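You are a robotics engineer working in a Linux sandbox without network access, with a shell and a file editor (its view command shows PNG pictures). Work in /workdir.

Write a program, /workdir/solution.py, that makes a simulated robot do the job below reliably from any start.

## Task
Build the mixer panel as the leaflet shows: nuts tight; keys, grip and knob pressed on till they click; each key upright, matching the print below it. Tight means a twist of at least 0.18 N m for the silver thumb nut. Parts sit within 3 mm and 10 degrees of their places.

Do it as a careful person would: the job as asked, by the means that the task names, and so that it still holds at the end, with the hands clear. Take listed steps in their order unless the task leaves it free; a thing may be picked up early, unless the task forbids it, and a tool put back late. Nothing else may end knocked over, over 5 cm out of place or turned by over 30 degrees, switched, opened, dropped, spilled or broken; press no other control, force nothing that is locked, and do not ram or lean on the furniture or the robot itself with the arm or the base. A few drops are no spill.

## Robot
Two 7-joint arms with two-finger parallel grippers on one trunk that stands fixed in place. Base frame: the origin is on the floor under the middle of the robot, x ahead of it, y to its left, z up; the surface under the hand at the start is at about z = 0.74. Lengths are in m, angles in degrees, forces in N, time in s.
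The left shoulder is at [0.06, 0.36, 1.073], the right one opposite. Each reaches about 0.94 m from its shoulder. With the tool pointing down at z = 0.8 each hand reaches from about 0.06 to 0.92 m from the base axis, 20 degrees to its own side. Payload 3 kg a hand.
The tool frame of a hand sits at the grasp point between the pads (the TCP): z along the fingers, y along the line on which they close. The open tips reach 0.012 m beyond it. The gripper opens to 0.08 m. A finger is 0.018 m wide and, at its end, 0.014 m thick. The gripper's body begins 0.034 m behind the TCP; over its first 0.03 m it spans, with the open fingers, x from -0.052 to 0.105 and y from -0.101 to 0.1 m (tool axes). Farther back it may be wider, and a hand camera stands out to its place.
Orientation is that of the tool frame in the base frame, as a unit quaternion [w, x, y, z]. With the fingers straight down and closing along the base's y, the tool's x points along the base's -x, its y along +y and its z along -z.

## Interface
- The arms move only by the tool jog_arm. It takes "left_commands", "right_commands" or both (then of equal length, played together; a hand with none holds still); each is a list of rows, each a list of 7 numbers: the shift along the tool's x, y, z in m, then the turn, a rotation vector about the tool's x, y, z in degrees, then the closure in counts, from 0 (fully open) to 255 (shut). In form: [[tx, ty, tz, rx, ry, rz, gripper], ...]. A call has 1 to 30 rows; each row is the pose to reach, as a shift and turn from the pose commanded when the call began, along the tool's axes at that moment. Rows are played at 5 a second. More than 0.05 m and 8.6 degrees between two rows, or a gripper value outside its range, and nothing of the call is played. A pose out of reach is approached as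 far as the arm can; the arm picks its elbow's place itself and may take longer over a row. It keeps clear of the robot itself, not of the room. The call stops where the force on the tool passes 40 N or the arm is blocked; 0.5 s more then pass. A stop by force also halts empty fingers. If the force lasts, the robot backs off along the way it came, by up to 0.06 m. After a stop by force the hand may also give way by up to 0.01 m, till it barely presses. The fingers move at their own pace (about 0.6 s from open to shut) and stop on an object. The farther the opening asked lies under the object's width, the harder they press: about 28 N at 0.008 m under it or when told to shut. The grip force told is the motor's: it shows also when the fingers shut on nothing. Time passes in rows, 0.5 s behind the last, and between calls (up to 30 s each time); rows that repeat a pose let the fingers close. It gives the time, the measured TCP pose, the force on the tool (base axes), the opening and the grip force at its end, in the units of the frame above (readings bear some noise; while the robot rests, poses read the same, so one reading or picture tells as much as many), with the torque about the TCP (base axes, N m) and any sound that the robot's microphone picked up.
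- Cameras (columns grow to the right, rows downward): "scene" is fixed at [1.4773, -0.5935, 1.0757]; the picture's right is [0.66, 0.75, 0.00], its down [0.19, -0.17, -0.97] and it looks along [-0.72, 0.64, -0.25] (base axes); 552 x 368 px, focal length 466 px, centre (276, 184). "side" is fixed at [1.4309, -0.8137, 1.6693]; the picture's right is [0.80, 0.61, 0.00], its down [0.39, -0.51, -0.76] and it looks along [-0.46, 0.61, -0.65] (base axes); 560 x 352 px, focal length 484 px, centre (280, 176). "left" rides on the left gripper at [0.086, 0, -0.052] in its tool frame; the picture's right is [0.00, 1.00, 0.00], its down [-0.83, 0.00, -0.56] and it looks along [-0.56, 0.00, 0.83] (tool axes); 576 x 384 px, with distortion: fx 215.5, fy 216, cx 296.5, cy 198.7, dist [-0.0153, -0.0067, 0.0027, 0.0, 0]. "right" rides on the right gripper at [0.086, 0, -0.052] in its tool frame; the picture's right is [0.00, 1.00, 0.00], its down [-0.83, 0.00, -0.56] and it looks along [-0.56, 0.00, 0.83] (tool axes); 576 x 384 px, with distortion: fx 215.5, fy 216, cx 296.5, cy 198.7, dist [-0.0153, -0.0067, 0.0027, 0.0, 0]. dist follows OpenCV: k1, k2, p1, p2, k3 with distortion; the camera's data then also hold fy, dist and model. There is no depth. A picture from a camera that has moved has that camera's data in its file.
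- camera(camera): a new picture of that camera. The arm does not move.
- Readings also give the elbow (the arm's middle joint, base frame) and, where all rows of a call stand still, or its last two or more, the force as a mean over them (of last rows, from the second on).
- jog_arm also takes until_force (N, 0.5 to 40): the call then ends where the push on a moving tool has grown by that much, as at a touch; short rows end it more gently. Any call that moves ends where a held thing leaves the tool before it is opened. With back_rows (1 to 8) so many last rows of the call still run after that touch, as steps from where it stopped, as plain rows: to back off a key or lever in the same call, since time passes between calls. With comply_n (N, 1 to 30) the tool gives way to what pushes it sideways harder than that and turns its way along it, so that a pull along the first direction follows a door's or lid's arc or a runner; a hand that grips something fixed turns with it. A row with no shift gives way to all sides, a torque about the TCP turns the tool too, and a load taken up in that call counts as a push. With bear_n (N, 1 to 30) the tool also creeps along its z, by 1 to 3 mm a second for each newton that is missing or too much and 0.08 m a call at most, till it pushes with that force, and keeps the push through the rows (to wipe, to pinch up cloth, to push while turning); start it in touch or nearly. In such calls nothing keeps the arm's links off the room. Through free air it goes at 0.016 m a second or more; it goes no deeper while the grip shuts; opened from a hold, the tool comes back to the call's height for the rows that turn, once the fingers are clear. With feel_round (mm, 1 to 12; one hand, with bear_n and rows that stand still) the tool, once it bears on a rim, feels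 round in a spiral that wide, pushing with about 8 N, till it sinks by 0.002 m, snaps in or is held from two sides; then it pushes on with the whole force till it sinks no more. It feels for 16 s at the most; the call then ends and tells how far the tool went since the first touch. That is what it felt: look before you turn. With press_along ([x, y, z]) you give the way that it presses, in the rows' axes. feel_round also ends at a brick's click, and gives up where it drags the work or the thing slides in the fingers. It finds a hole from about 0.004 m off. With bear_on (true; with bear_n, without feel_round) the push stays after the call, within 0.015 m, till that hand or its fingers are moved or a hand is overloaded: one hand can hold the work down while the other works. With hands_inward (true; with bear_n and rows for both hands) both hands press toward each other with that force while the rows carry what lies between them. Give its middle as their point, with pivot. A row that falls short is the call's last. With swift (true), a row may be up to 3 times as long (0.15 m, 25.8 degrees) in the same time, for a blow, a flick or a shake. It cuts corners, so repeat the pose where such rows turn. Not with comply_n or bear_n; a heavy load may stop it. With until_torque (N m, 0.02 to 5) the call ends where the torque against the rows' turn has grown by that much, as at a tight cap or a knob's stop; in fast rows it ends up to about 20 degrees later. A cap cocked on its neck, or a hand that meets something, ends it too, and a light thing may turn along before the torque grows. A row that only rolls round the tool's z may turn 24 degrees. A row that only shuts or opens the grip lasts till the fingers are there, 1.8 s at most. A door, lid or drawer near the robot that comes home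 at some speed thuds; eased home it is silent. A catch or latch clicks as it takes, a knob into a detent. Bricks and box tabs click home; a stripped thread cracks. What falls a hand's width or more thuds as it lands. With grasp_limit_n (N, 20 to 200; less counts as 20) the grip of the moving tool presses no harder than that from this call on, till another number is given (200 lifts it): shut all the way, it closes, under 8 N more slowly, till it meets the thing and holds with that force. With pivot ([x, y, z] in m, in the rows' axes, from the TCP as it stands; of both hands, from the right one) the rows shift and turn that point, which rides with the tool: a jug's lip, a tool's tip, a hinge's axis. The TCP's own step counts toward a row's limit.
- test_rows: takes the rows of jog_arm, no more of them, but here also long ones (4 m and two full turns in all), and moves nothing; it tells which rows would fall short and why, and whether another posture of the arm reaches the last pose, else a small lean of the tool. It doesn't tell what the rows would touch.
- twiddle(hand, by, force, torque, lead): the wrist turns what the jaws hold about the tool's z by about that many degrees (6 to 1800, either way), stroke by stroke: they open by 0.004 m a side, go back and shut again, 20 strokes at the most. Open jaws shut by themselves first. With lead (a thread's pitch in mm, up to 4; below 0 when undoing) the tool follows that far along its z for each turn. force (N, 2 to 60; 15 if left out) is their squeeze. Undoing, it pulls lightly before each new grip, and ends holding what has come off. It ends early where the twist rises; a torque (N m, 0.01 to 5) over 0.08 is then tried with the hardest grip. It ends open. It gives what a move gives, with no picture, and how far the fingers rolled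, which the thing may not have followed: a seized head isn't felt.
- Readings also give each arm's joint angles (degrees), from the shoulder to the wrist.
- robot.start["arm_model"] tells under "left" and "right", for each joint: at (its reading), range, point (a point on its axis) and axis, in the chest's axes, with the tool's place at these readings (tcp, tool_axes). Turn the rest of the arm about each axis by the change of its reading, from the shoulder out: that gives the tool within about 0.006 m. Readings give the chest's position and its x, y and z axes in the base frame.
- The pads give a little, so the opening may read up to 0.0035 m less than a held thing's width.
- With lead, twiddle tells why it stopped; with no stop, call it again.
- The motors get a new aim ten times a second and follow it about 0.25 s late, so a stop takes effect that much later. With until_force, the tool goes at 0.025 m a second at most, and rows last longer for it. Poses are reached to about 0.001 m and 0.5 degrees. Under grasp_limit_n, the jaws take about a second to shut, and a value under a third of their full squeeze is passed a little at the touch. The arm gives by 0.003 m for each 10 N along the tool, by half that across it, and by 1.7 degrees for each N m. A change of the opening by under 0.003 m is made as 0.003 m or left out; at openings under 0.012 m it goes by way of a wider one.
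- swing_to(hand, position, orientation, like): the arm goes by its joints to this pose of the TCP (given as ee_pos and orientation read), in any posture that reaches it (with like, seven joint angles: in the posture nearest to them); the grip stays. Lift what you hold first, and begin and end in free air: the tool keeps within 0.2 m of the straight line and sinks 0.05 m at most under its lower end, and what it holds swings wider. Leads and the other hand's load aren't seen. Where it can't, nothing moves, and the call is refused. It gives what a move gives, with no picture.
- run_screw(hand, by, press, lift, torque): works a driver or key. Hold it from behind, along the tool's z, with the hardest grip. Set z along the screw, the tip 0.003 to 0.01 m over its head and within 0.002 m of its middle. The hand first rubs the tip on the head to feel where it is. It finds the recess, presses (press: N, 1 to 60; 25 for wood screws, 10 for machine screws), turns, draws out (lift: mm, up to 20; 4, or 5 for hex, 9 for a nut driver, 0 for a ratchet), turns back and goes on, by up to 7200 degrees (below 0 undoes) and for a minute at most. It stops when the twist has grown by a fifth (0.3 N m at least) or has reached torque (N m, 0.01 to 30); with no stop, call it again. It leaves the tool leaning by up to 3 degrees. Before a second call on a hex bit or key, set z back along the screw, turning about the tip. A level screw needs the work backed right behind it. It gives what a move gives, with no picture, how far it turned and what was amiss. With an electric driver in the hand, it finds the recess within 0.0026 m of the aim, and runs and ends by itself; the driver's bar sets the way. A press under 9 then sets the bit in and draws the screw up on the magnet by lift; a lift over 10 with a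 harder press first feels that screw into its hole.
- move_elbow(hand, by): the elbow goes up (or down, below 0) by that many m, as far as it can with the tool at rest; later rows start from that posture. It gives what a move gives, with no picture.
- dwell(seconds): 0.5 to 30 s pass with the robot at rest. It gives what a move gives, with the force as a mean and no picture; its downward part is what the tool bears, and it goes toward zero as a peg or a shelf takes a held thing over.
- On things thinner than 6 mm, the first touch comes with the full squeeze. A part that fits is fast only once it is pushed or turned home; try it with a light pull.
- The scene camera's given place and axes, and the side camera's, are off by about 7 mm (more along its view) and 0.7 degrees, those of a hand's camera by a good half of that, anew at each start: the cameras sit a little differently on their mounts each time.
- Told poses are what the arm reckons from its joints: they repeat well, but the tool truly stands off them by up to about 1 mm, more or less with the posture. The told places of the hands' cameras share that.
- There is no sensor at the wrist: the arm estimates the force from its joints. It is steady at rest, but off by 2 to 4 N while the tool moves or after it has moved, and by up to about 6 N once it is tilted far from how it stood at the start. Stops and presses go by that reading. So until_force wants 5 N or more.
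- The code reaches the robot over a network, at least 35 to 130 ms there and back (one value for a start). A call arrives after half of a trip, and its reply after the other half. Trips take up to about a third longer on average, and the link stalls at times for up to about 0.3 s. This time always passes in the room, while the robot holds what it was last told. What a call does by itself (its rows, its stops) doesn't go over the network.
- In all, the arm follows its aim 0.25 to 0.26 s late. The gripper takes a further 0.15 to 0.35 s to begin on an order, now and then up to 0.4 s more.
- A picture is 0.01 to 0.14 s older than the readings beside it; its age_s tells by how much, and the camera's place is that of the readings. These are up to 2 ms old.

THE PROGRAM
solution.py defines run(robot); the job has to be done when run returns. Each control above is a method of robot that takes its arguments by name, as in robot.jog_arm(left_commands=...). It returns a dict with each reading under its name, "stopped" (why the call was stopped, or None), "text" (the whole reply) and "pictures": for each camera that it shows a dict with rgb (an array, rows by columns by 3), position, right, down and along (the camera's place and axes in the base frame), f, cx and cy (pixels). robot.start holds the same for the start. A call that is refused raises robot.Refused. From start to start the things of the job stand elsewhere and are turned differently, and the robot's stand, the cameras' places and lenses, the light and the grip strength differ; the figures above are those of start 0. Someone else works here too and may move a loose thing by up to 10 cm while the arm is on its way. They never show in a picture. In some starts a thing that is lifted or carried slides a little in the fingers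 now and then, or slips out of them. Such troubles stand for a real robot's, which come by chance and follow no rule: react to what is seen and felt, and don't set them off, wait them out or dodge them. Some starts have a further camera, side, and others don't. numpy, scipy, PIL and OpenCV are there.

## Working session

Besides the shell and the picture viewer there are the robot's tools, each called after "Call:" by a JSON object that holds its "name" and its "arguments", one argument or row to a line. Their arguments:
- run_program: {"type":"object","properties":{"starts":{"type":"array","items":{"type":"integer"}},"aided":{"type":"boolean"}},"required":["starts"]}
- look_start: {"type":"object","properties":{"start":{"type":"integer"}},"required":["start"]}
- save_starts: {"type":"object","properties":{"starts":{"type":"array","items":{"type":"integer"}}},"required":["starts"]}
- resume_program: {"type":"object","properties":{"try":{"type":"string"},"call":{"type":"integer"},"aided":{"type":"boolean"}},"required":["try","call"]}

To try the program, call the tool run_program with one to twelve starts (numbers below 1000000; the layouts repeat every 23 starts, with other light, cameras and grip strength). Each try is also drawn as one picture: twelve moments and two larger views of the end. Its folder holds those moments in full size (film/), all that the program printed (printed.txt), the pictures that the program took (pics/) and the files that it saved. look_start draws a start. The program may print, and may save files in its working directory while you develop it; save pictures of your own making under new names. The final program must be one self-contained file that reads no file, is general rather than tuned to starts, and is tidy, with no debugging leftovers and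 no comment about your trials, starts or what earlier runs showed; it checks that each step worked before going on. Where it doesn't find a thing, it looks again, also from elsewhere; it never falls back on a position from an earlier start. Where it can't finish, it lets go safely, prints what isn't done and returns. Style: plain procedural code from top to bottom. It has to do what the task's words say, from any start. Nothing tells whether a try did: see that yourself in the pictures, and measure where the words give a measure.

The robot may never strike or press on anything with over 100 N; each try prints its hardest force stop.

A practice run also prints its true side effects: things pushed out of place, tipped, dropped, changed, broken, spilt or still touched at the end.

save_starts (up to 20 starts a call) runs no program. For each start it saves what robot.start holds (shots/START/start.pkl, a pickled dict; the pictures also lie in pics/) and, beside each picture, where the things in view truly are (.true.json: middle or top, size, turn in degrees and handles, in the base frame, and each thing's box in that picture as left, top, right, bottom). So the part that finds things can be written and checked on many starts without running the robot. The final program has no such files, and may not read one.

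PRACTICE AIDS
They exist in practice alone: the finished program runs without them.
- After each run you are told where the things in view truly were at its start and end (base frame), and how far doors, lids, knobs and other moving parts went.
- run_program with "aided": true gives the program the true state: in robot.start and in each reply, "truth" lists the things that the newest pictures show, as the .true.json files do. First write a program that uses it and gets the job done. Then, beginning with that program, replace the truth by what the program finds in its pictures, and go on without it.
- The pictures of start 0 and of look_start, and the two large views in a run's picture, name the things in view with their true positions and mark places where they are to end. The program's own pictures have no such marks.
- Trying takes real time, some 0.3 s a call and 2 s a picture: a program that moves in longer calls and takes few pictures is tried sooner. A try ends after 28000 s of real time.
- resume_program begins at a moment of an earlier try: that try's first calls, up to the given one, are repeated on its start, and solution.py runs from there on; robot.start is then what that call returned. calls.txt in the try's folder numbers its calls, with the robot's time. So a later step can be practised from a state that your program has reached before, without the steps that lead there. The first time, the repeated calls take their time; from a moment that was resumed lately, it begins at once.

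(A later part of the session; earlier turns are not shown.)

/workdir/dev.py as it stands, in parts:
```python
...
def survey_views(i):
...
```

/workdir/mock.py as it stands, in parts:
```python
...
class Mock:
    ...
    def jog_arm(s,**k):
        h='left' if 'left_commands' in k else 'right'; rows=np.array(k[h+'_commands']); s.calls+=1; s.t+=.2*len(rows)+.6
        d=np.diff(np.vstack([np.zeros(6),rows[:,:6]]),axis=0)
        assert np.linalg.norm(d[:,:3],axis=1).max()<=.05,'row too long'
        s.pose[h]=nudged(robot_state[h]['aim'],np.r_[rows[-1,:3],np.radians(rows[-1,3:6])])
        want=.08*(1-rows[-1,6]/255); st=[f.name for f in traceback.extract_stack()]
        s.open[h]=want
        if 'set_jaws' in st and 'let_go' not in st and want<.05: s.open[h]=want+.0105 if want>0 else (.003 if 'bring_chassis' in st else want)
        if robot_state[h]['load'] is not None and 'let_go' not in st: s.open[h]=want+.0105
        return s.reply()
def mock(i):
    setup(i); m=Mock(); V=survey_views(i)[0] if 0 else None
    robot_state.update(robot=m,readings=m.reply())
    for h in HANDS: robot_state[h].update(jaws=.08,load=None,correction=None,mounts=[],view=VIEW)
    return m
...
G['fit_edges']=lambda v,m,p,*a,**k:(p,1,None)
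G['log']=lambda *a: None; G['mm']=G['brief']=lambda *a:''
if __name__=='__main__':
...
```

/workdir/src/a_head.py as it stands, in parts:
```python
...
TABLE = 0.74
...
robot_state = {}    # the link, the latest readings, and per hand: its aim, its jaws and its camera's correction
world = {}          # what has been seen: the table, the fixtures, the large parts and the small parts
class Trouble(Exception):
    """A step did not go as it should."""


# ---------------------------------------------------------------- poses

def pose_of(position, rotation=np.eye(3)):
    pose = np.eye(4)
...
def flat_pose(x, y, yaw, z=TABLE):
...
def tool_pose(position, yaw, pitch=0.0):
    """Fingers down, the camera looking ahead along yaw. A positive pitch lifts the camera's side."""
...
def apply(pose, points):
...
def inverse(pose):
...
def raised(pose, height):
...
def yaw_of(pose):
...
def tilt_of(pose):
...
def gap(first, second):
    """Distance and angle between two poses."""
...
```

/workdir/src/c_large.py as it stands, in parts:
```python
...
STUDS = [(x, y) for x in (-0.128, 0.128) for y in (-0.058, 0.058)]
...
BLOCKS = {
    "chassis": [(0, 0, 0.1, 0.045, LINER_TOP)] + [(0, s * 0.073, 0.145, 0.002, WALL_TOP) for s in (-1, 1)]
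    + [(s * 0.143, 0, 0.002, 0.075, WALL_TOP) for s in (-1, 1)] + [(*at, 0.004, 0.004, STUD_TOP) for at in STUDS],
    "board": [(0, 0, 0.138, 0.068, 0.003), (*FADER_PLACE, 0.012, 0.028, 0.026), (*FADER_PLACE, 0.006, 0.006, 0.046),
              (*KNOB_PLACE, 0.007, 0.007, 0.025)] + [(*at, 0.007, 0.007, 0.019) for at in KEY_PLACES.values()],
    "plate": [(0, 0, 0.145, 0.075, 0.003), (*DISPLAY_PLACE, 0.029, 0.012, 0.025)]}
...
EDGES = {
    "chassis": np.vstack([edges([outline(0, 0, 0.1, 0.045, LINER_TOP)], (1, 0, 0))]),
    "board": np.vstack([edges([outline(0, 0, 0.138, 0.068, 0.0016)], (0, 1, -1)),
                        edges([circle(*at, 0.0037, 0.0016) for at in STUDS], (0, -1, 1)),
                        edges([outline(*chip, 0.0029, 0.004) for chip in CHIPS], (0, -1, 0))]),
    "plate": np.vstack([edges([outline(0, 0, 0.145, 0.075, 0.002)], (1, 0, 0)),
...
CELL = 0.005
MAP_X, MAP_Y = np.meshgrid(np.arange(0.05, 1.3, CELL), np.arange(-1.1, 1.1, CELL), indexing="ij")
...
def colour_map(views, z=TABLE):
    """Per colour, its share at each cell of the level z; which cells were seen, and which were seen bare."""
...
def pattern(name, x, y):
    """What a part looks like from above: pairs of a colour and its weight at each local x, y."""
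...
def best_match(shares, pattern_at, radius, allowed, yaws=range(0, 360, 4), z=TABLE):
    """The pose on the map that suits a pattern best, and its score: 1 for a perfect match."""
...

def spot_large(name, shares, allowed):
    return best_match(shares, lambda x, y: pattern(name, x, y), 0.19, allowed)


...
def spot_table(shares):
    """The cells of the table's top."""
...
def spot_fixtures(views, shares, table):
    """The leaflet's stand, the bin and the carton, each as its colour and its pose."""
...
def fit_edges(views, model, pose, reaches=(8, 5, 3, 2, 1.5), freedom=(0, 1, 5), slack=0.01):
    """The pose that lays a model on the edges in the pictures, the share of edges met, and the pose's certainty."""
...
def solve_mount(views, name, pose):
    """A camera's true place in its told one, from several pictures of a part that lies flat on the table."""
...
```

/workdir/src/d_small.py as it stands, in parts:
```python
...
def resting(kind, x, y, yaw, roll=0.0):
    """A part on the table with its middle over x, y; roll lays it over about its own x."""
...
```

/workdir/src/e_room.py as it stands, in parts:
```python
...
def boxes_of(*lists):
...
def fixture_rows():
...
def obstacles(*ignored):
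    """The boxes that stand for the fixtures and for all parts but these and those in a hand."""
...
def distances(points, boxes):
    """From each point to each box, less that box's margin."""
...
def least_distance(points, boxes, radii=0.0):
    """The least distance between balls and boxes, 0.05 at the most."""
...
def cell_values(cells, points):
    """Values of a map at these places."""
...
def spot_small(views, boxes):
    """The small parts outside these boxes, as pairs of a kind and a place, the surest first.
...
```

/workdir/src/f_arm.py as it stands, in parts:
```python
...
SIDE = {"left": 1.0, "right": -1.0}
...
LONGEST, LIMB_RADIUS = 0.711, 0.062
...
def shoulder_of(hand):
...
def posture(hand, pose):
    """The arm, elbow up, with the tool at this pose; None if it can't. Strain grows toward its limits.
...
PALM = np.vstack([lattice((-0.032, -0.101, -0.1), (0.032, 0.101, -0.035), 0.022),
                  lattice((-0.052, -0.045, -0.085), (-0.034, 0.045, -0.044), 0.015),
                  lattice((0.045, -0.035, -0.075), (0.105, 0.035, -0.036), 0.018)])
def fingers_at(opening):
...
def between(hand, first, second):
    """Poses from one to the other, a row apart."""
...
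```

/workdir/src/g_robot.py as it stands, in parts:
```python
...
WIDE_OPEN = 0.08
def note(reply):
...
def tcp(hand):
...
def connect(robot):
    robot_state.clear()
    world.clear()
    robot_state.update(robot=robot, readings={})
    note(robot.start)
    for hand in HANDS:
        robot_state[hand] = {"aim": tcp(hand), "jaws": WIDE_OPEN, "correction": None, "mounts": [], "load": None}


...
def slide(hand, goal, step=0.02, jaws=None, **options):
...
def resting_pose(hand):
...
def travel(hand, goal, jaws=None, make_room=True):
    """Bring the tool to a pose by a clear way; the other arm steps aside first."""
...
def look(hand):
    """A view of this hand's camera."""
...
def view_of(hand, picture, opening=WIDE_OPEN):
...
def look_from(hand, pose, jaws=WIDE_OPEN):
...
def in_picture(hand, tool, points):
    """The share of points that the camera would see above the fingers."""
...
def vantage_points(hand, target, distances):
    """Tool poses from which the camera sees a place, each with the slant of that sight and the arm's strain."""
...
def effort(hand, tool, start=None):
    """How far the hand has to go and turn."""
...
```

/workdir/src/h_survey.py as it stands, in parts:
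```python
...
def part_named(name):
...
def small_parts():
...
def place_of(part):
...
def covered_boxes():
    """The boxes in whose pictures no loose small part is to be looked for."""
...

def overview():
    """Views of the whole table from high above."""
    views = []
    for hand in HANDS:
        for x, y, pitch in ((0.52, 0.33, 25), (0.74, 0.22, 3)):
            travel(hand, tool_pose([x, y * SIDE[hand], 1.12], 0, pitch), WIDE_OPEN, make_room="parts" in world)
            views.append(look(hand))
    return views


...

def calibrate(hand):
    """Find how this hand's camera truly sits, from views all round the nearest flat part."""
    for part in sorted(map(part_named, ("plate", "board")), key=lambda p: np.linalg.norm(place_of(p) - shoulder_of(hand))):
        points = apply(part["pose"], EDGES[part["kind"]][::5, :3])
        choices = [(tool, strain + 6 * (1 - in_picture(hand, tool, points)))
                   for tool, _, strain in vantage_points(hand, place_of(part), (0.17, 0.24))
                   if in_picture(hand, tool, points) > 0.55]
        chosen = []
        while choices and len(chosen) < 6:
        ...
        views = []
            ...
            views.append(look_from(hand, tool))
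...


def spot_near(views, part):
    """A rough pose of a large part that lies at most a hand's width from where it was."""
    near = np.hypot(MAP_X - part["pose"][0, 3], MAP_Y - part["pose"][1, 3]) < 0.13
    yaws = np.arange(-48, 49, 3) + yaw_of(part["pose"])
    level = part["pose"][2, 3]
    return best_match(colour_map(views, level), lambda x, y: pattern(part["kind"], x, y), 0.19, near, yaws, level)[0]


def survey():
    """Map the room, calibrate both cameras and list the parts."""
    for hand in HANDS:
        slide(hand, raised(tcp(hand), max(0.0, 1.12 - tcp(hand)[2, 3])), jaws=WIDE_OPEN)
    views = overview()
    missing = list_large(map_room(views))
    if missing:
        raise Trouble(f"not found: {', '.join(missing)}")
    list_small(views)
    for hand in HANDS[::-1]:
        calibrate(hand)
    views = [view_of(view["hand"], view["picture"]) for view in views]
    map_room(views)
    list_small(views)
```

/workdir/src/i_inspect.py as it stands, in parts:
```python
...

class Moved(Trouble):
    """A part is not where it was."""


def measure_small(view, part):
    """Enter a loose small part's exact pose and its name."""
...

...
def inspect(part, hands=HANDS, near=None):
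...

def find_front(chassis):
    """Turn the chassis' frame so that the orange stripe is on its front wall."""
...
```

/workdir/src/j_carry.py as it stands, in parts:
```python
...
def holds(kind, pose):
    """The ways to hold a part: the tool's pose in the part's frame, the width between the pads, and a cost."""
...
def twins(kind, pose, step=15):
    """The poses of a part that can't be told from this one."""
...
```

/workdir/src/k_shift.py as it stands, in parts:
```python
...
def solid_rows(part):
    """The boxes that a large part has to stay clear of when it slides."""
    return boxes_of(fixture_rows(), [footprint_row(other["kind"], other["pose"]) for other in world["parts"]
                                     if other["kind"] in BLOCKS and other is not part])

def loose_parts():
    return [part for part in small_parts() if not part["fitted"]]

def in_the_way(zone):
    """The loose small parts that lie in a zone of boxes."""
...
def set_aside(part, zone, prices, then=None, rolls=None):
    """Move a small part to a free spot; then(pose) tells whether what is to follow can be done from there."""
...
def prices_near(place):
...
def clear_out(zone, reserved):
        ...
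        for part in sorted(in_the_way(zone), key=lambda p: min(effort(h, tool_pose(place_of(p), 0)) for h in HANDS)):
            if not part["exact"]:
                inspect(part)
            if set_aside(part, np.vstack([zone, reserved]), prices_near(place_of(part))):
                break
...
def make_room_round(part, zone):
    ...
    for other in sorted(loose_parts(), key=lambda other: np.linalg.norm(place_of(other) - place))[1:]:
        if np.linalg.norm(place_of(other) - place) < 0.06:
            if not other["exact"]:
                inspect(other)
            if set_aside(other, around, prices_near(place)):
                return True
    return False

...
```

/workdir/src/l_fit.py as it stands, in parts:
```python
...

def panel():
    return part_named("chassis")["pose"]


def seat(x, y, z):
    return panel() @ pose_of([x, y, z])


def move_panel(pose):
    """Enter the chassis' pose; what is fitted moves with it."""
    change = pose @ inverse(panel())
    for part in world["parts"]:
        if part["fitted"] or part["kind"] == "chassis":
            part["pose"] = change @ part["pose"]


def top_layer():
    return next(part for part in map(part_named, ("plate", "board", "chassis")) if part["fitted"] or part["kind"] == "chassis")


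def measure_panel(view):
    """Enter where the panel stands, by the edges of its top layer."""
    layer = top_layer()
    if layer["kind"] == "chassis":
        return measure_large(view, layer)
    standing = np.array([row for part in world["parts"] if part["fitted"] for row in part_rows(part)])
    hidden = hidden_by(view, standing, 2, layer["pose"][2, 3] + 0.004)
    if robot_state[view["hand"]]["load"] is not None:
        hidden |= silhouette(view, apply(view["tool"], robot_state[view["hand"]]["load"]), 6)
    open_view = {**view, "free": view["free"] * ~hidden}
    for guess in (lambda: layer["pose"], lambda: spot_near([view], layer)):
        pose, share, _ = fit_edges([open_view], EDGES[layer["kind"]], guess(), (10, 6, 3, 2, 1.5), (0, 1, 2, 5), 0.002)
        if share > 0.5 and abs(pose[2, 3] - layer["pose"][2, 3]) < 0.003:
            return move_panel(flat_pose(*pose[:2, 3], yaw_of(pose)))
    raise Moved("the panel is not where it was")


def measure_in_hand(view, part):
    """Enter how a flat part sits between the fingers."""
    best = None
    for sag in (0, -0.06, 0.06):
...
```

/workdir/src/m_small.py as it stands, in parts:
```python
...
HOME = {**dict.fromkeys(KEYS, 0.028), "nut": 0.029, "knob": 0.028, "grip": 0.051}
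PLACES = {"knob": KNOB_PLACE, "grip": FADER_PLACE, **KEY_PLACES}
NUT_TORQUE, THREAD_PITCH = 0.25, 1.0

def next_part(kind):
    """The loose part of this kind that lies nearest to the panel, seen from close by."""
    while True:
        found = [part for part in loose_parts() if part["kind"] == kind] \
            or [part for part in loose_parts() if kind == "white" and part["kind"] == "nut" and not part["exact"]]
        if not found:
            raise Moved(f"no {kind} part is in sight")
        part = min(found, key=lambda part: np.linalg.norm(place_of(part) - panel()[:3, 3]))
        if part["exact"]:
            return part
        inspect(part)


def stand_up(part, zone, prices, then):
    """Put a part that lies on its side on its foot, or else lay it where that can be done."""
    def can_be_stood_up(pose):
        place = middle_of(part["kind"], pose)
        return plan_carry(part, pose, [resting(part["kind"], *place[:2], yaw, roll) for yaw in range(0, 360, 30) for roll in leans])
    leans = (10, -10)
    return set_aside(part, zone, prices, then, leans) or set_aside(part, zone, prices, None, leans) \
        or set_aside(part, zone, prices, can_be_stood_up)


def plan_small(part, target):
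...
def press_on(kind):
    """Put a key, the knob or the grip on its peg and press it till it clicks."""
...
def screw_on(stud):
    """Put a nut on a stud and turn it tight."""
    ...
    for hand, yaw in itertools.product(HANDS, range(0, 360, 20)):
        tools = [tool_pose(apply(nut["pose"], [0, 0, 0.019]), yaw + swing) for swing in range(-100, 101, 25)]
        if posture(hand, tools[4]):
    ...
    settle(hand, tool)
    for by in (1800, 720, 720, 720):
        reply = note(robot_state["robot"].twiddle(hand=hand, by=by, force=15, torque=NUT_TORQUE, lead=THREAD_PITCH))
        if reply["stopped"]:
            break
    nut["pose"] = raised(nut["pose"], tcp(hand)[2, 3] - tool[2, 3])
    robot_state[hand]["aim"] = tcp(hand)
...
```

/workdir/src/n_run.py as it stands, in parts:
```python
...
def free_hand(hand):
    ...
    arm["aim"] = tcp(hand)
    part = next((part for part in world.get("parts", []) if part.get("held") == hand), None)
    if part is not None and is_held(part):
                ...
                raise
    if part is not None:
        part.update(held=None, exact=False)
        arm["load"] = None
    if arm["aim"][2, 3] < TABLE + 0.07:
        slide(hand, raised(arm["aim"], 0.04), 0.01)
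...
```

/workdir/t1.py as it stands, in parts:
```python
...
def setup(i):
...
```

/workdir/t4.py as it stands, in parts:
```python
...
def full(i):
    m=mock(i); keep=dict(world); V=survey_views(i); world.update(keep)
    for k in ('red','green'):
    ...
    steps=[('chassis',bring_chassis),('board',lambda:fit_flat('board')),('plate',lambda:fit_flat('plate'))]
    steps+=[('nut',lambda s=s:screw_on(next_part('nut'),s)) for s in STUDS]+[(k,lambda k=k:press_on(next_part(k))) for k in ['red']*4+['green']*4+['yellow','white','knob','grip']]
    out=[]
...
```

```bash
cd /workdir && python3 - <<'E'
def sub(path, old, new, count=1):
    s=open(path).read(); assert old in s, (path, old[:60]); open(path,'w').write(s.replace(old,new) if count==0 else s.replace(old,new,count))
def cut(path, start, end, new):
    s=open(path).read(); a=s.index(start); b=s.index(end,a) if end else len(s); open(path,'w').write(s[:a]+new+s[b:])
cut('src/h_survey.py','def overview','def calibrate','''def panel():
    return part_named("chassis")["pose"]


def top_layer():
    return next(part for part in map(part_named, ("plate", "board", "chassis")) if part["fitted"] or part["kind"] == "chassis")


def move_panel(pose):
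    """Enter the chassis' pose; what is fitted moves with it."""
    change = flat_pose(*pose[:2, 3], yaw_of(pose)) @ inverse(panel())
    for part in world["parts"]:
        if part["fitted"] or part["kind"] == "chassis":
            part["pose"] = change @ part["pose"]


def overview():
    """Views of the whole table from high above."""
    views, near = [], min(HANDS, key=lambda hand: gap(robot_state[hand]["aim"], resting_pose(hand))[0] < 0.02)
    for hand in sorted(HANDS, key=lambda hand: hand != near):
        for x, y, pitch in ((0.74, 0.22, 3), (0.52, 0.33, 25)):
            travel(hand, tool_pose([x, y * SIDE[hand], 1.12], 0, pitch), WIDE_OPEN, make_room="inland" in world)
            views.append(look(hand))
    return views


def map_room(views):
    shares = colour_map(views)
    table = spot_table(shares)
    world.update(inland=ndimage.distance_transform_edt(table) * CELL, fixtures=spot_fixtures(views, shares, table), margins={})


def list_large(views):
    """Enter the panel and the large parts that are not yet on it. Gives the names of those not found."""
    missing = []
    for name in BLOCKS:
        part = part_named(name)
        of_panel = part is not None and (part["fitted"] or name == "chassis")
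        if of_panel and any(other["fitted"] for other in world["parts"]) and part is not top_layer():
            continue
        level = part["pose"][2, 3] if of_panel else TABLE
        pose, score = best_match(colour_map(views, level), lambda x, y: pattern(name, x, y), 0.19, world["inland"] > 0.02, z=level)
        if of_panel and gap(pose, part["pose"])[1] > 90:
            pose = pose @ flat_pose(0, 0, 180, 0)
        if score < 0.42:
            missing.append(name)
        elif part is None:
            world["parts"].append({"name": name, "kind": name, "pose": pose, "exact": False, "fitted": False})
        elif gap(pose, part["pose"])[0] > 0.012 or gap(pose, part["pose"])[1] > 6:
            move_panel(pose) if of_panel else part.update(pose=pose)
            part["exact"] = False
    return missing


def loose_parts():
    return [part for part in small_parts() if not part["fitted"]]


def strike_off(parts):
    world["parts"] = [part for part in world["parts"] if not any(part is other for other in parts)]


def list_small(views, anew=True):
    """Enter the loose small parts in these views; what is known of one that has not moved is kept."""
    unseen = loose_parts()
    for kind, place in spot_small(views, covered_boxes()):
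        same = [part for part in loose_parts() if np.linalg.norm(place_of(part)[:2] - place[:2]) < 0.012
                and part["kind"] in (kind, "white" if kind == "nut" else kind)]
        unseen = [part for part in unseen if not any(part is other for other in same)]
        if not same:
            world["parts"].append({"name": None, "kind": kind, "pose": resting(kind, *place[:2], 0), "exact": False,
                                   "fitted": False})
    strike_off(unseen if anew else [])


def closer_looks(place):
    """Views from lower down that cover the table piece by piece, beginning near a place."""
    spots = np.stack([MAP_X, MAP_Y, np.full_like(MAP_X, TABLE)], -1)[10::36, 4::48].reshape(-1, 3)
    for spot in sorted(spots[cell_values(world["inland"], spots) > 0], key=lambda spot: np.linalg.norm(spot - place)):
        choices = [(slant / 15 + strain + effort(hand, tool) / 2, hand, tool)
                   for hand in HANDS for tool, slant, strain in vantage_points(hand, spot, (0.28,))]
        if choices and distances(spot[None], boxes_of(fixture_rows())).min(initial=1) > -0.04:
            yield look_from(*min(choices, key=lambda choice: choice[0])[1:])


def search():
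    """Look over the table and list all parts anew."""
    views = overview()
    map_room(views)
    missing = list_large(views)
    for view in closer_looks(np.array([0.8, 0.0, TABLE])) if missing else ():
        views.append(view)
        missing = list_large(views)
        if not missing:
            break
    if missing:
        raise Trouble(f"not found: {', '.join(missing)}")
    list_small(views)


''')
cut('src/h_survey.py','def calibrate',None,'''def spot_near(views, part):
    """A rough pose of a large part that lies at most a hand's width from where it was."""
    near = np.hypot(MAP_X - part["pose"][0, 3], MAP_Y - part["pose"][1, 3]) < 0.13
    yaws = np.arange(-48, 49, 3) + yaw_of(part["pose"])
    yaws = yaws if part["fitted"] or part["kind"] == "chassis" else np.r_[yaws, yaws + 180]
    level = part["pose"][2, 3]
    return best_match(colour_map(views, level), lambda x, y: pattern(part["kind"], x, y), 0.19, near, yaws, level)[0]


def calibrate(hand):
    """Find how this hand's camera truly sits, from views all round the nearest flat part."""
    for part in sorted(map(part_named, ("plate", "board")), key=lambda p: np.linalg.norm(place_of(p) - shoulder_of(hand))):
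        points = apply(part["pose"], EDGES[part["kind"]][::5, :3])
        choices = [(tool, strain + 6 * (1 - in_picture(hand, tool, points)))
                   for tool, _, strain in vantage_points(hand, place_of(part), (0.17, 0.24))
                   if in_picture(hand, tool, points) > 0.55]
        chosen = []
        while choices and len(chosen) < 6:
            chosen.append(max(choices, key=lambda c: min([100] + [gap(c[0], tool)[1] + 150 * gap(c[0], tool)[0]
                                                                 for tool in chosen]) - 8 * c[1])[0])
        views = []
        for tool in sorted(chosen, key=lambda tool: posture(hand, tool)["roll"]):
            views.append(look_from(hand, tool))
            if len(views) == 1:
                part["pose"] = spot_near(views, part)
        robot_state[hand]["correction"] = solve_mount(views, part["kind"], part["pose"])
        if robot_state[hand]["correction"] is not None:
            views = [view_of(hand, view["picture"]) for view in views]
            part["pose"] = fit_edges(views, EDGES[part["kind"]], part["pose"])[0]
            return
        if views and gap(spot_near(views[-1:], part), part["pose"])[0] > 0.015:
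            raise Moved(f"the {part['name']} is not where it was")
    raise Trouble(f"the {hand} hand's camera could not be calibrated")


def survey():
    """Map the room, calibrate both cameras and list the parts."""
    if not world["parts"]:
        for hand in HANDS:
            slide(hand, raised(tcp(hand), max(0.0, 1.12 - tcp(hand)[2, 3])), jaws=WIDE_OPEN)
        search()
    for hand in HANDS[::-1]:
        if robot_state[hand]["correction"] is None:
            calibrate(hand)
    search()
''')
cut('src/l_fit.py','def panel','def seat','')
cut('src/l_fit.py','def move_panel','def measure_panel','')
sub('src/l_fit.py','return move_panel(flat_pose(*pose[:2, 3], yaw_of(pose)))','return move_panel(pose)')
cut('src/k_shift.py','def loose_parts','def in_the_way','')
cut('src/c_large.py','def spot_large','# -----','')
cut('src/i_inspect.py','class Moved','def measure_small','')
sub('src/a_head.py','''as it should."""
''','''as it should."""


class Moved(Trouble):
    """Something is not where it was."""
''')
sub('src/g_robot.py','''    world.clear()
''','''    world.clear()
    world["parts"] = []
''')
sub('src/e_room.py','world.get("parts", [])','world["parts"]')
sub('src/n_run.py','world.get("parts", [])','world["parts"]')
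sub('src/i_inspect.py','''def find_front''','''def confirm(part):
    """Look at a small part from close by, unless that is done. One that isn't there is struck off the list."""
    try:
        if not part["exact"]:
            inspect(part)
    except Moved:
        strike_off([part])
    return part["exact"]


def find_front''')
sub('src/k_shift.py','''            if not part["exact"]:
                inspect(part)
            if set_aside(''','''            if not confirm(part) or set_aside(''')
sub('src/k_shift.py','''        if np.linalg.norm(place_of(other) - place) < 0.06:
            if not other["exact"]:
                inspect(other)
            if set_aside(other, around, prices_near(place)):
                return True
''','''        if np.linalg.norm(place_of(other) - place) < 0.06 and (not confirm(other) or set_aside(other, around, prices_near(place))):
            return True
''')
cut('src/m_small.py','def next_part','def stand_up','''def next_part(kind):
    """The loose part of this kind that lies nearest to the panel, seen from close by."""
    def nearest():
        for part in sorted(loose_parts(), key=lambda part: np.linalg.norm(place_of(part) - panel()[:3, 3])):
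            likely = part["kind"] == kind or (part["kind"], kind) == ("nut", "white")
            if likely and confirm(part) and part["kind"] == kind:
                return part
        return None
    part = nearest()
    if part is None:
        search()
        part = nearest()
    for view in closer_looks(world.get("lost at", panel()[:3, 3])) if part is None else ():
        list_small([view], anew=False)
        part = nearest()
        if part is not None:
            break
    if part is None:
        raise Trouble(f"no {kind} part is in sight")
    return part


''')
sub('src/m_small.py','''    for by in (1800, 720, 720, 720):
        reply = note(robot_state["robot"].twiddle(hand=hand, by=by, force=15, torque=NUT_TORQUE, lead=THREAD_PITCH))
        if reply["stopped"]:
            break
''','''    for _ in range(8):
        reply = note(robot_state["robot"].twiddle(hand=hand, by=1080, force=15, torque=NUT_TORQUE, lead=THREAD_PITCH))
        if reply["stopped"] or tcp(hand)[2, 3] < TABLE + HOME["nut"] + 0.016:
            break
''')
sub('src/m_small.py','range(-100, 101, 25)]','range(-120, 121, 30)]')
sub('src/n_run.py','''    if part is not None:
        part.update(held=None, exact=False)
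''','''    if part is not None:
        part.update(held=None, exact=False)
        world["lost at"] = tcp(hand)[:3, 3]
''')
# mock
s=open('mock.py').read()
s=s.replace("def mock(i):\n    setup(i); m=Mock(); V=survey_views(i)[0] if 0 else None","def mock(i):\n    setup(i); m=Mock()")
s=s.replace("""        s.open[h]=want
        if 'set_jaws' in st and 'let_go' not in st and want<.05: s.open[h]=want+.0105 if want>0 else (.003 if 'bring_chassis' in st else want)
        if robot_state[h]['load'] is not None and 'let_go' not in st: s.open[h]=want+.0105
        return s.reply()""","""        s.open[h]=want
        if 'set_jaws' in st and 'take' in st or robot_state[h]['load'] is not None: s.open[h]=want+.0105
        return dict(s.reply(),heard='snap' if 'bear_n' in k else None)""")
s=s.replace("G['log']=","G['search']=lambda: None\nG['closer_looks']=lambda p: []\nG['log']=")
open('mock.py','w').write(s)
sub('t4.py',"screw_on(next_part('nut'),s)","screw_on(s)")
sub('t4.py',"press_on(next_part(k))","press_on(k)")
sub('t4.py',"keep=dict(world); V=survey_views(i); world.update(keep)","keep=dict(world); V=survey_views(i); world.update(keep); N=0")
sub('dev.py',"    world.clear()\n","    world.clear(); world['parts']=[]\n")
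E
(timeout 550 python3 t4.py 1 2 3 5 8 > m1.txt 2>&1 &  timeout 550 python3 t4.py 12 14 16 20 23 > m2.txt 2>&1; wait); cat m1.txt m2.txt
```

```text
1 cha52/6 boa13/1 pla13/2 nut14/2 nut14/2 nut14/1 nut14/1 red11/1 red22/1 red12/1 red22/2 gre12/1 gre11/1 gre12/1 gre20/2 yel21/2 whi22/3 kno12/1 gri23/2
2 cha155/21 boa19/2 pla28/3 nut14/1 nut14/1 nut14/2 nut15/1 
   red: the right hand finds no clear way

3 cha107/12 boa18/2 pla13/1 nut24/2 nut14/1 nut15/1 nut14/1 red21/2 red12/1 red20/2 red11/1 gre22/2 gre12/1 gre11/1 gre11/1 yel11/1 whi20/3 kno12/1 gri21/2
5 cha118/12 boa28/3 pla13/1 nut15/1 nut16/1 nut15/1 nut14/1 red21/7 red11/1 red29/3 red11/1 
   green: the left hand finds no clear way

8 cha0/1 boa12/1 pla13/2 nut15/1 nut15/1 nut14/1 nut14/1 red11/1 red12/1 red20/1 red21/2 gre11/1 gre11/1 gre11/1 gre11/1 yel11/1 whi12/1 kno12/1 gri21/1
12 cha56/11 boa37/4 pla28/3 
   nut: no hand can bring the nut to its place

14 cha0/1 boa12/1 pla13/2 nut14/1 nut14/1 nut14/2 nut14/1 red11/1 red11/1 red12/1 red12/1 gre11/1 gre12/1 gre22/1 gre11/1 yel11/1 whi20/1 kno12/1 gri30/5
16 
   chassis: the chassis can't be brought into reach

20 cha55/7 boa13/1 pla28/3 nut14/1 nut14/1 nut14/1 nut16/2 
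   red: no hand can bring the red 3 to its place

23 cha73/21 boa18/2 pla13/1 nut15/1 nut15/1 nut14/1 nut14/2 red29/11 red22/2 red11/1 red22/2 gre11/1 gre31/19 gre20/3 gre31/27 yel30/4 whi12/1 
   knob: no hand can bring the knob to its place
```

```bash
cd /workdir && python3 - <<'E'
import cv2,numpy as np
ims=[cv2.imread(f'v/map{i}.png')[60:640,150:1100] for i in (2,5,12,16,20,23)]
for im,i in zip(ims,(2,5,12,16,20,23)): cv2.putText(im,str(i),(10,30),0,1,(0,0,255),2)
cv2.imwrite('v/a.png',np.vstack([np.hstack(ims[k:k+2]) for k in (0,2,4)]))
E
cat t5.py
```

```text
from dev import *
import sys
def why(hand,pose,op,boxes):
    a=posture(hand,pose)
    if a is None: return (-1,'reach')
    f=FINGER+[0,op/2,0]; g={'fing':apply(pose,np.vstack([f,f*[1,-1,1]])),'palm':apply(pose,PALM)}
    r=[(min(least_distance(v,boxes),v[:,2].min()-TABLE),k) for k,v in g.items()]+[(least_distance(a['limbs'],boxes,LIMB_RADIUS),'limb')]
    return min(r)
for i,name in ((1,'yellow'),(3,'nut'),(5,'green 2'),(12,'red 1'),(20,'green 4'),(23,'nut')):
    w,s=pickle.load(open(f'v/fail{i}.pkl','rb')); world.clear(); world.update(w); robot_state.update(s)
    p=min((p for p in loose_parts() if p['name']==name or p['kind']==name),key=lambda p:np.linalg.norm(place_of(p)-panel()[:3,3]))
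    print(i,name,place_of(p).round(3),'leaflet local',apply(inverse(world['leaflet']),place_of(p)).round(3))
    B=obstacles(p)
    place=KEY_PLACES.get(name) or STUDS[sum(q['fitted'] for q in small_parts())]
    for h in HANDS:
        S=sorted(((*why(h,q@H,w_+.011,B),round(tilt_of(q@H))) for H,w_,c in holds(p['kind'],p['pose']) for q in spins(p['kind'],p['pose'])),reverse=True)
        T=sorted(((*why(h,q@H,w_+PLAY,B),round(tilt_of(q@H))) for H,w_,c in holds(p['kind'],p['pose']) for q in seats(p,place) if tilt_of(q@H)<24),reverse=True)
        f=lambda S:[(round(a*1e3),b,c) for a,b,c in S[:4]]
        print('  ',h,f(S),f(T))
```

View /workdir/v/a.png

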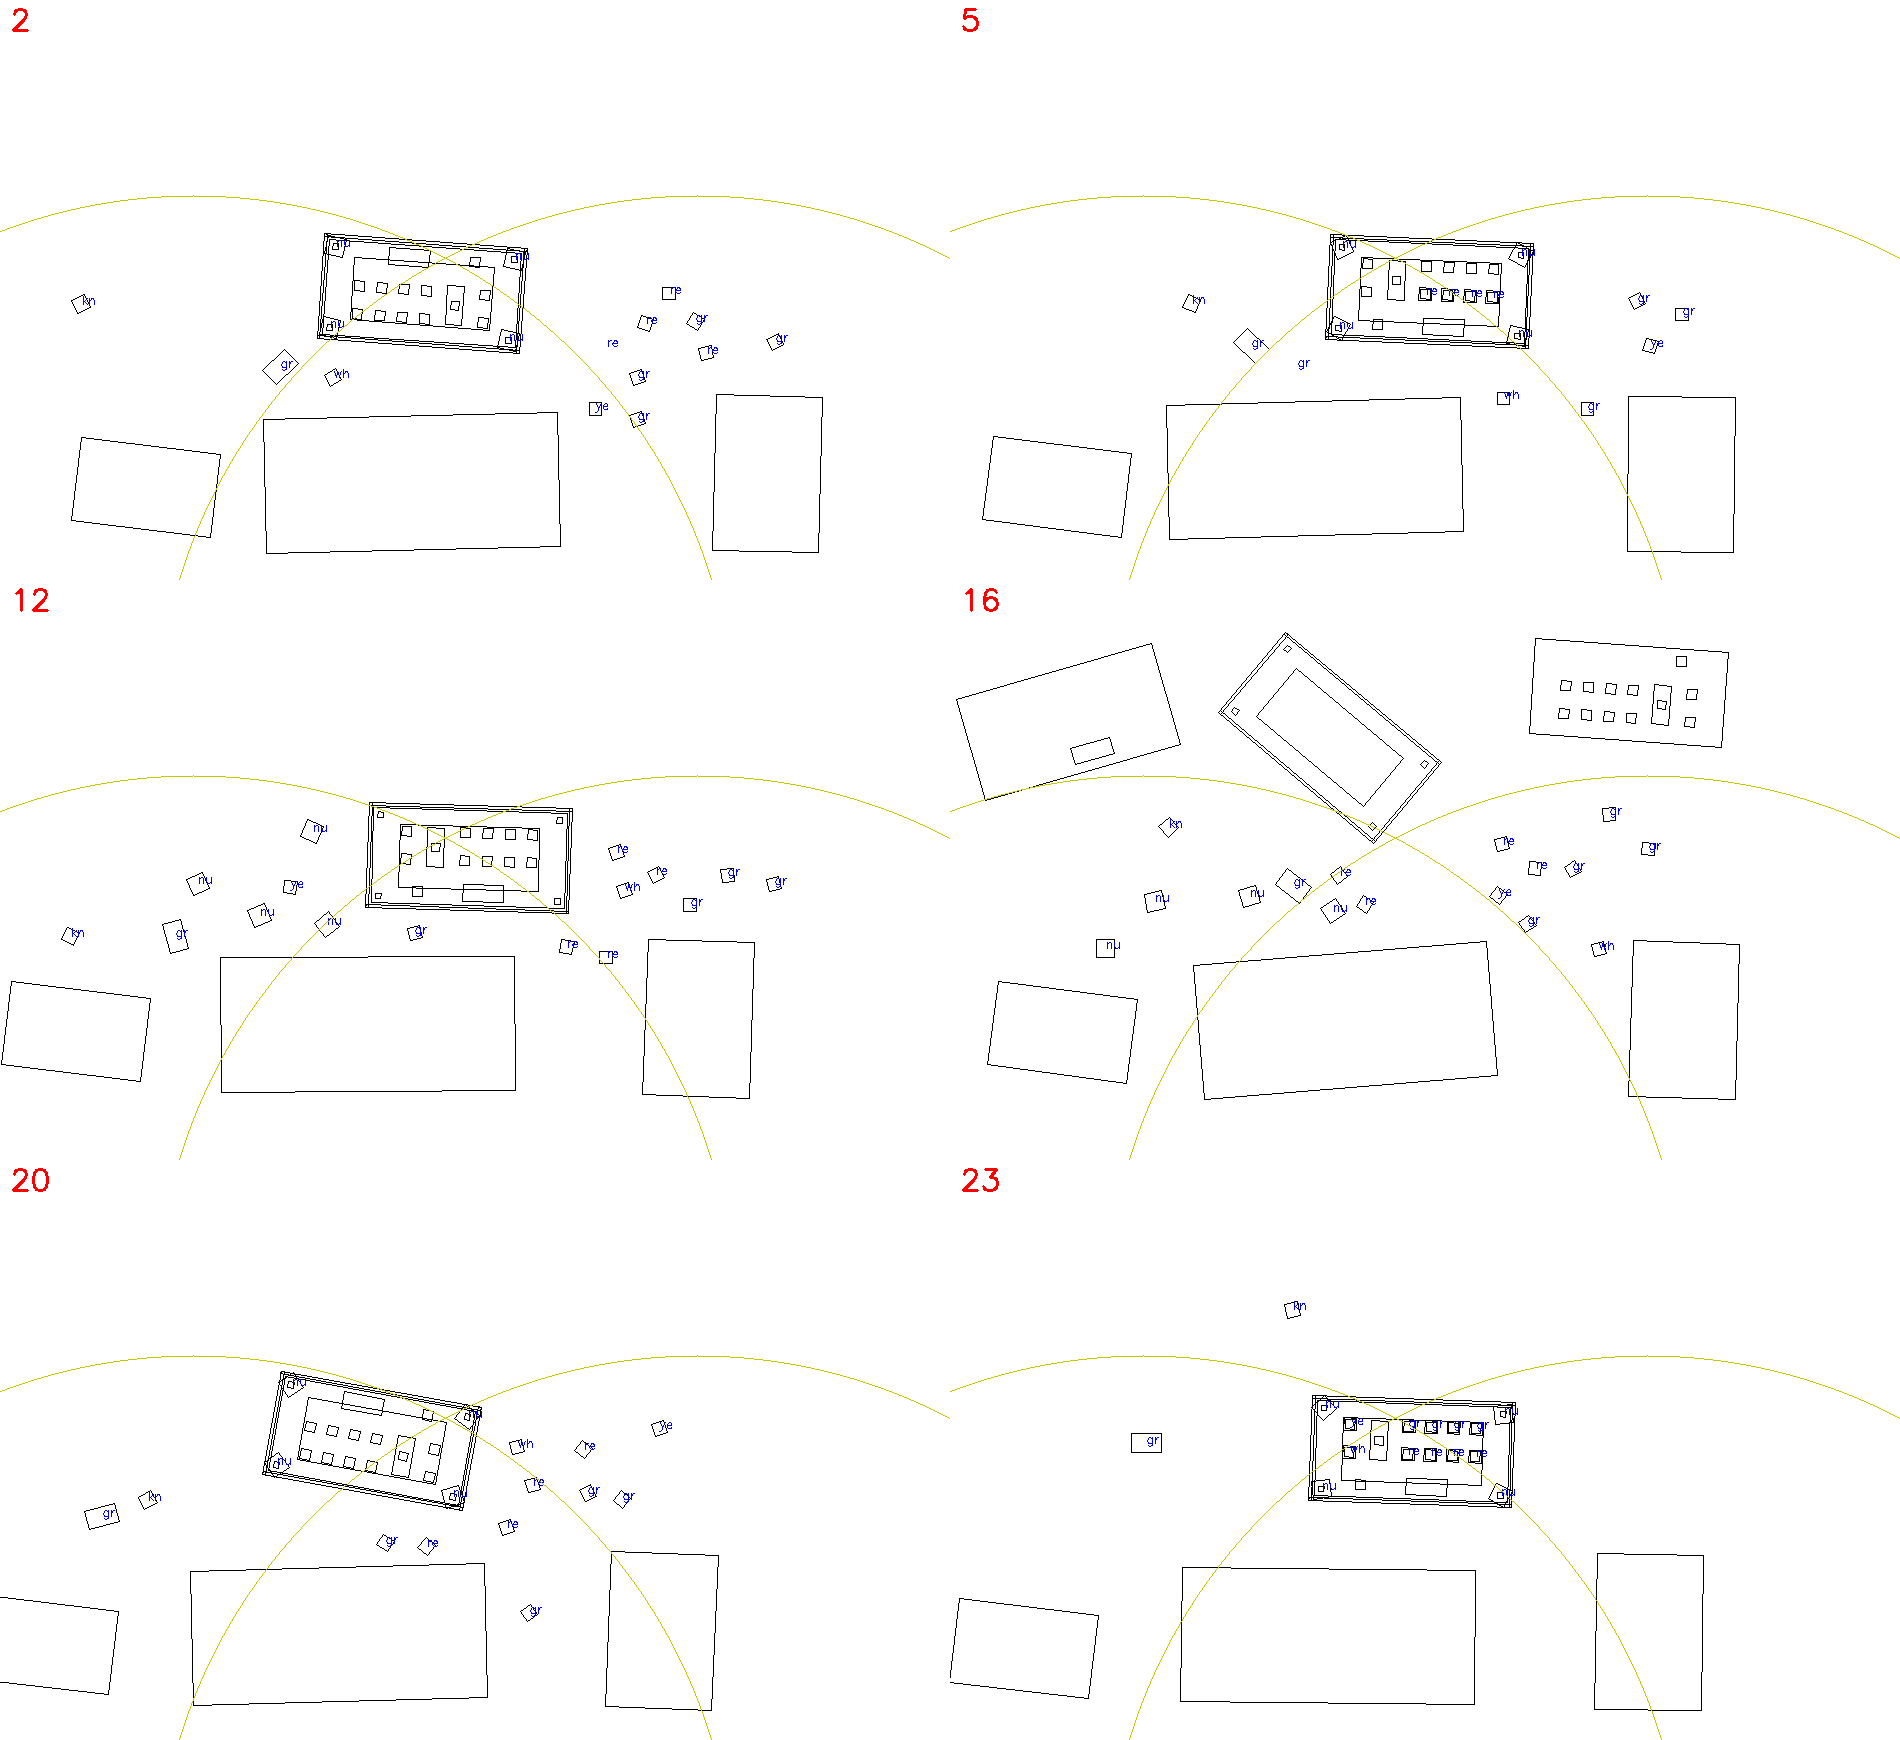

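```bash
cd /workdir && cat > t5.py <<'E'
from dev import *
import sys
def why(hand,pose,op,boxes):
    a=posture(hand,pose)
    if a is None: return (-1,'reach')
    g={'fing':apply(pose,fingers_at(op)),'palm':apply(pose,PALM)}; F=boxes_of(fixture_rows())
    r=[(min(least_distance(v,boxes),v[:,2].min()-TABLE),k+('F' if least_distance(v,F)<=least_distance(v,boxes) else '')) for k,v in g.items()]+[(least_distance(a['limbs'],boxes,LIMB_RADIUS),'limb')]
    return min(r)
def load(i):
    w,s=pickle.load(open(f'v/fail{i}.pkl' if isinstance(i,int) else i,'rb'))[:2]; world.clear(); world.update(w); robot_state.update(s)
def explain(i,name):
    load(i)
    p=min((p for p in loose_parts() if p['name']==name or p['kind']==name),key=lambda p:np.linalg.norm(place_of(p)-panel()[:3,3]))
    print(i,name,place_of(p).round(3),'leaflet local',apply(inverse(world['fixtures'][0][1]),place_of(p)).round(3))
    B=obstacles(p)
    place=PLACES.get(p['name']) or STUDS[sum(q['fitted'] for q in small_parts())]
    for h in HANDS:
        S=sorted(((min(why(h,raised(q@H,u),w_+.011,B) for u in (0,.02,.05)),round(tilt_of(q@H)),round(yaw_of(q@H))) for H,w_,c in holds(p['kind'],p['pose']) for q in twins(p['kind'],p['pose'])),reverse=True)
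        T=sorted(((min(why(h,raised(q@H,u),w_+.006,B) for u in (0,.02,.05)),round(tilt_of(q@H)),round(yaw_of(q@H))) for H,w_,c in holds(p['kind'],panel()) for q in twins(p['kind'],seat(*place,HOME[p['kind']])) if tilt_of(q@H)<24 and c<3),reverse=True)
        f=lambda S:[(round(a*1e3),b,c,d) for (a,b),c,d in S[:4]]
        print('  ',h,f(S),f(T))
if __name__=='__main__':
  for a in sys.argv[1:]: i,n=a.split(':'); explain(int(i) if i.isdigit() else i,n)
E
python3 t5.py 12:nut "20:red 3" 23:knob "20:green" 12:green; python3 - <<'E'
from t5 import *
for i in (2,5):
    load(i); p=next(p for p in world['parts'] if p.get('held')); h=p['held']; a=robot_state[h]['aim']
    print(i,h,p['name'],a[:3,3].round(3),round(yaw_of(a)),round(tilt_of(a)),posture(h,a)['roll'],why(h,a,.018,obstacles()))
    t=seat(*PLACES[p['name']],HOME[p['kind']]+.0155)@inverse(p['in_hand']); print(t[:3,3].round(3),round(yaw_of(t)),posture(h,t) and posture(h,t)['roll'],why(h,t,.018,obstacles()))
    for up in (0,.03,.1):print([ (round(1e3*why(h,q,.018,obstacles())[0]),why(h,q,.018,obstacles())[1]) for q in between(h,raised(a,up),raised(t,up))][::2])
E
```

```text
12 nut [0.622 0.169 0.748] leaflet local [0.143 0.059 0.008]
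   left [(5, 'fing', 11, -160), (5, 'palm', 11, -175), (5, 'palm', 11, 170), (4, 'fingF', 20, -145)] [(-1000, 'reach', 22, 178), (-1000, 'reach', 22, 163), (-1000, 'reach', 22, 148), (-1000, 'reach', 22, 133)]
   right [(0, 'palmF', 22, -40), (-7, 'palmF', 34, -55), (-10, 'palm', 45, -55), (-11, 'limb', 11, 140)] [(5, 'fing', 0, 178), (5, 'fing', 0, 163), (5, 'fing', 0, 148), (5, 'fing', 0, 133)]
20 red 3 [0.562 0.026 0.748] leaflet local [ 0.122 -0.129  0.008]
   left [(-5, 'palm', 11, -161), (-7, 'palm', 11, 169), (-7, 'palm', 34, 34), (-8, 'palm', 11, -176)] [(3, 'fing', 0, 80), (3, 'fing', 0, -100), (1, 'fing', 11, 80), (1, 'fing', 11, -100)]
   right [(-5, 'palm', 11, -161), (-7, 'palm', 11, 169), (-7, 'palm', 34, 34), (-8, 'palm', 11, -176)] [(-2, 'fing', 20, -10), (-3, 'limb', 22, 170), (-4, 'palm', 20, 80), (-1000, 'reach', 22, 80)]
23 knob [0.9   0.147 0.75 ] leaflet local [0.465 0.056 0.01 ]
   left [(-4, 'limb', 34, 161), (-5, 'limb', 34, 176), (-7, 'limb', 45, 161), (-12, 'limb', 45, -169)] [(4, 'fing', 0, 178), (4, 'fing', 0, 163), (4, 'fing', 0, 73), (4, 'fing', 0, 13)]
   right [(-1000, 'reach', 45, 176), (-1000, 'reach', 45, 161), (-1000, 'reach', 45, 146), (-1000, 'reach', 45, 131)] [(4, 'fing', 0, 178), (4, 'fing', 0, 163), (4, 'fing', 0, 103), (4, 'fing', 0, 88)]
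20 green [0.567 0.085 0.748] leaflet local [ 0.129 -0.07   0.008]
   left [(-4, 'palmF', 11, -153), (-5, 'palm', 11, -168), (-6, 'palmF', 22, -3), (-7, 'palm', 34, 42)] [(3, 'fing', 0, 80), (3, 'fing', 0, -100), (1, 'fing', 11, 80), (1, 'fing', 11, -100)]
   right [(-4, 'palmF', 11, -153), (-5, 'palm', 11, -168), (-6, 'palmF', 22, -3), (-7, 'palm', 34, -3)] [(3, 'fing', 0, 80), (1, 'fing', 11, 80), (-2, 'fing', 0, -10), (-2, 'fing', 11, 170)]
12 green [0.61  0.043 0.748] leaflet local [ 0.13  -0.067  0.008]
   left [(-3, 'palmF', 22, 0), (-5, 'palm', 11, -165), (-7, 'palm', 34, 30), (-7, 'palm', 34, -15)] [(1, 'fing', 11, -92), (0, 'fing', 20, -92), (0, 'fing', 22, 88), (-2, 'fing', 11, 178)]
   right [(-3, 'palmF', 22, 0), (-5, 'palm', 11, -165), (-7, 'palm', 34, -15), (-7, 'palm', 34, -30)] [(3, 'fing', 0, 88), (1, 'fing', 11, 88), (1, 'fing', 11, 88), (0, 'fing', 20, 88)]
2 right red 1 [ 0.62  -0.229  0.788] 105 11 -72.0642726694046 (0.020256984398704242, 'limb')
[0.705 0.121 0.801] -94 None (-1, 'reach')
[(27, 'limb'), (36, 'fingF'), (32, 'palm'), (4, 'fing'), (-5, 'fing'), (2, 'fing'), (-3, 'fing'), (-5, 'fing'), (-4, 'fing'), (7, 'fing'), (7, 'fing'), (9, 'fing'), (-1000, 'reach')]
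[(35, 'limb'), (50, 'fingF'), (45, 'fing'), (22, 'fing'), (22, 'fing'), (28, 'fing'), (7, 'fing'), (7, 'fing'), (8, 'fing'), (25, 'fing'), (30, 'fing'), (29, 'fing'), (-1000, 'reach')]
[(50, 'fingF'), (50, 'fingF'), (50, 'fingF'), (50, 'fingF'), (50, 'fingF'), (50, 'fingF'), (50, 'fingF'), (50, 'fingF'), (50, 'fingF'), (50, 'fingF'), (50, 'fingF'), (-1000, 'reach'), (-1000, 'reach')]
5 left green 2 [0.593 0.142 0.787] 46 34 36.71330055907862 (0.020434642283245485, 'palmF')
[ 0.734 -0.111  0.8  ] -33 None (-1, 'reach')
[(7, 'fing'), (-5, 'fing'), (-1000, 'reach'), (-1000, 'reach'), (-1000, 'reach')]
[(23, 'fing'), (19, 'fing'), (-1000, 'reach'), (-1000, 'reach'), (-1000, 'reach')]
[(50, 'fingF'), (50, 'fingF'), (-1000, 'reach'), (-1000, 'reach'), (-1000, 'reach')]
```

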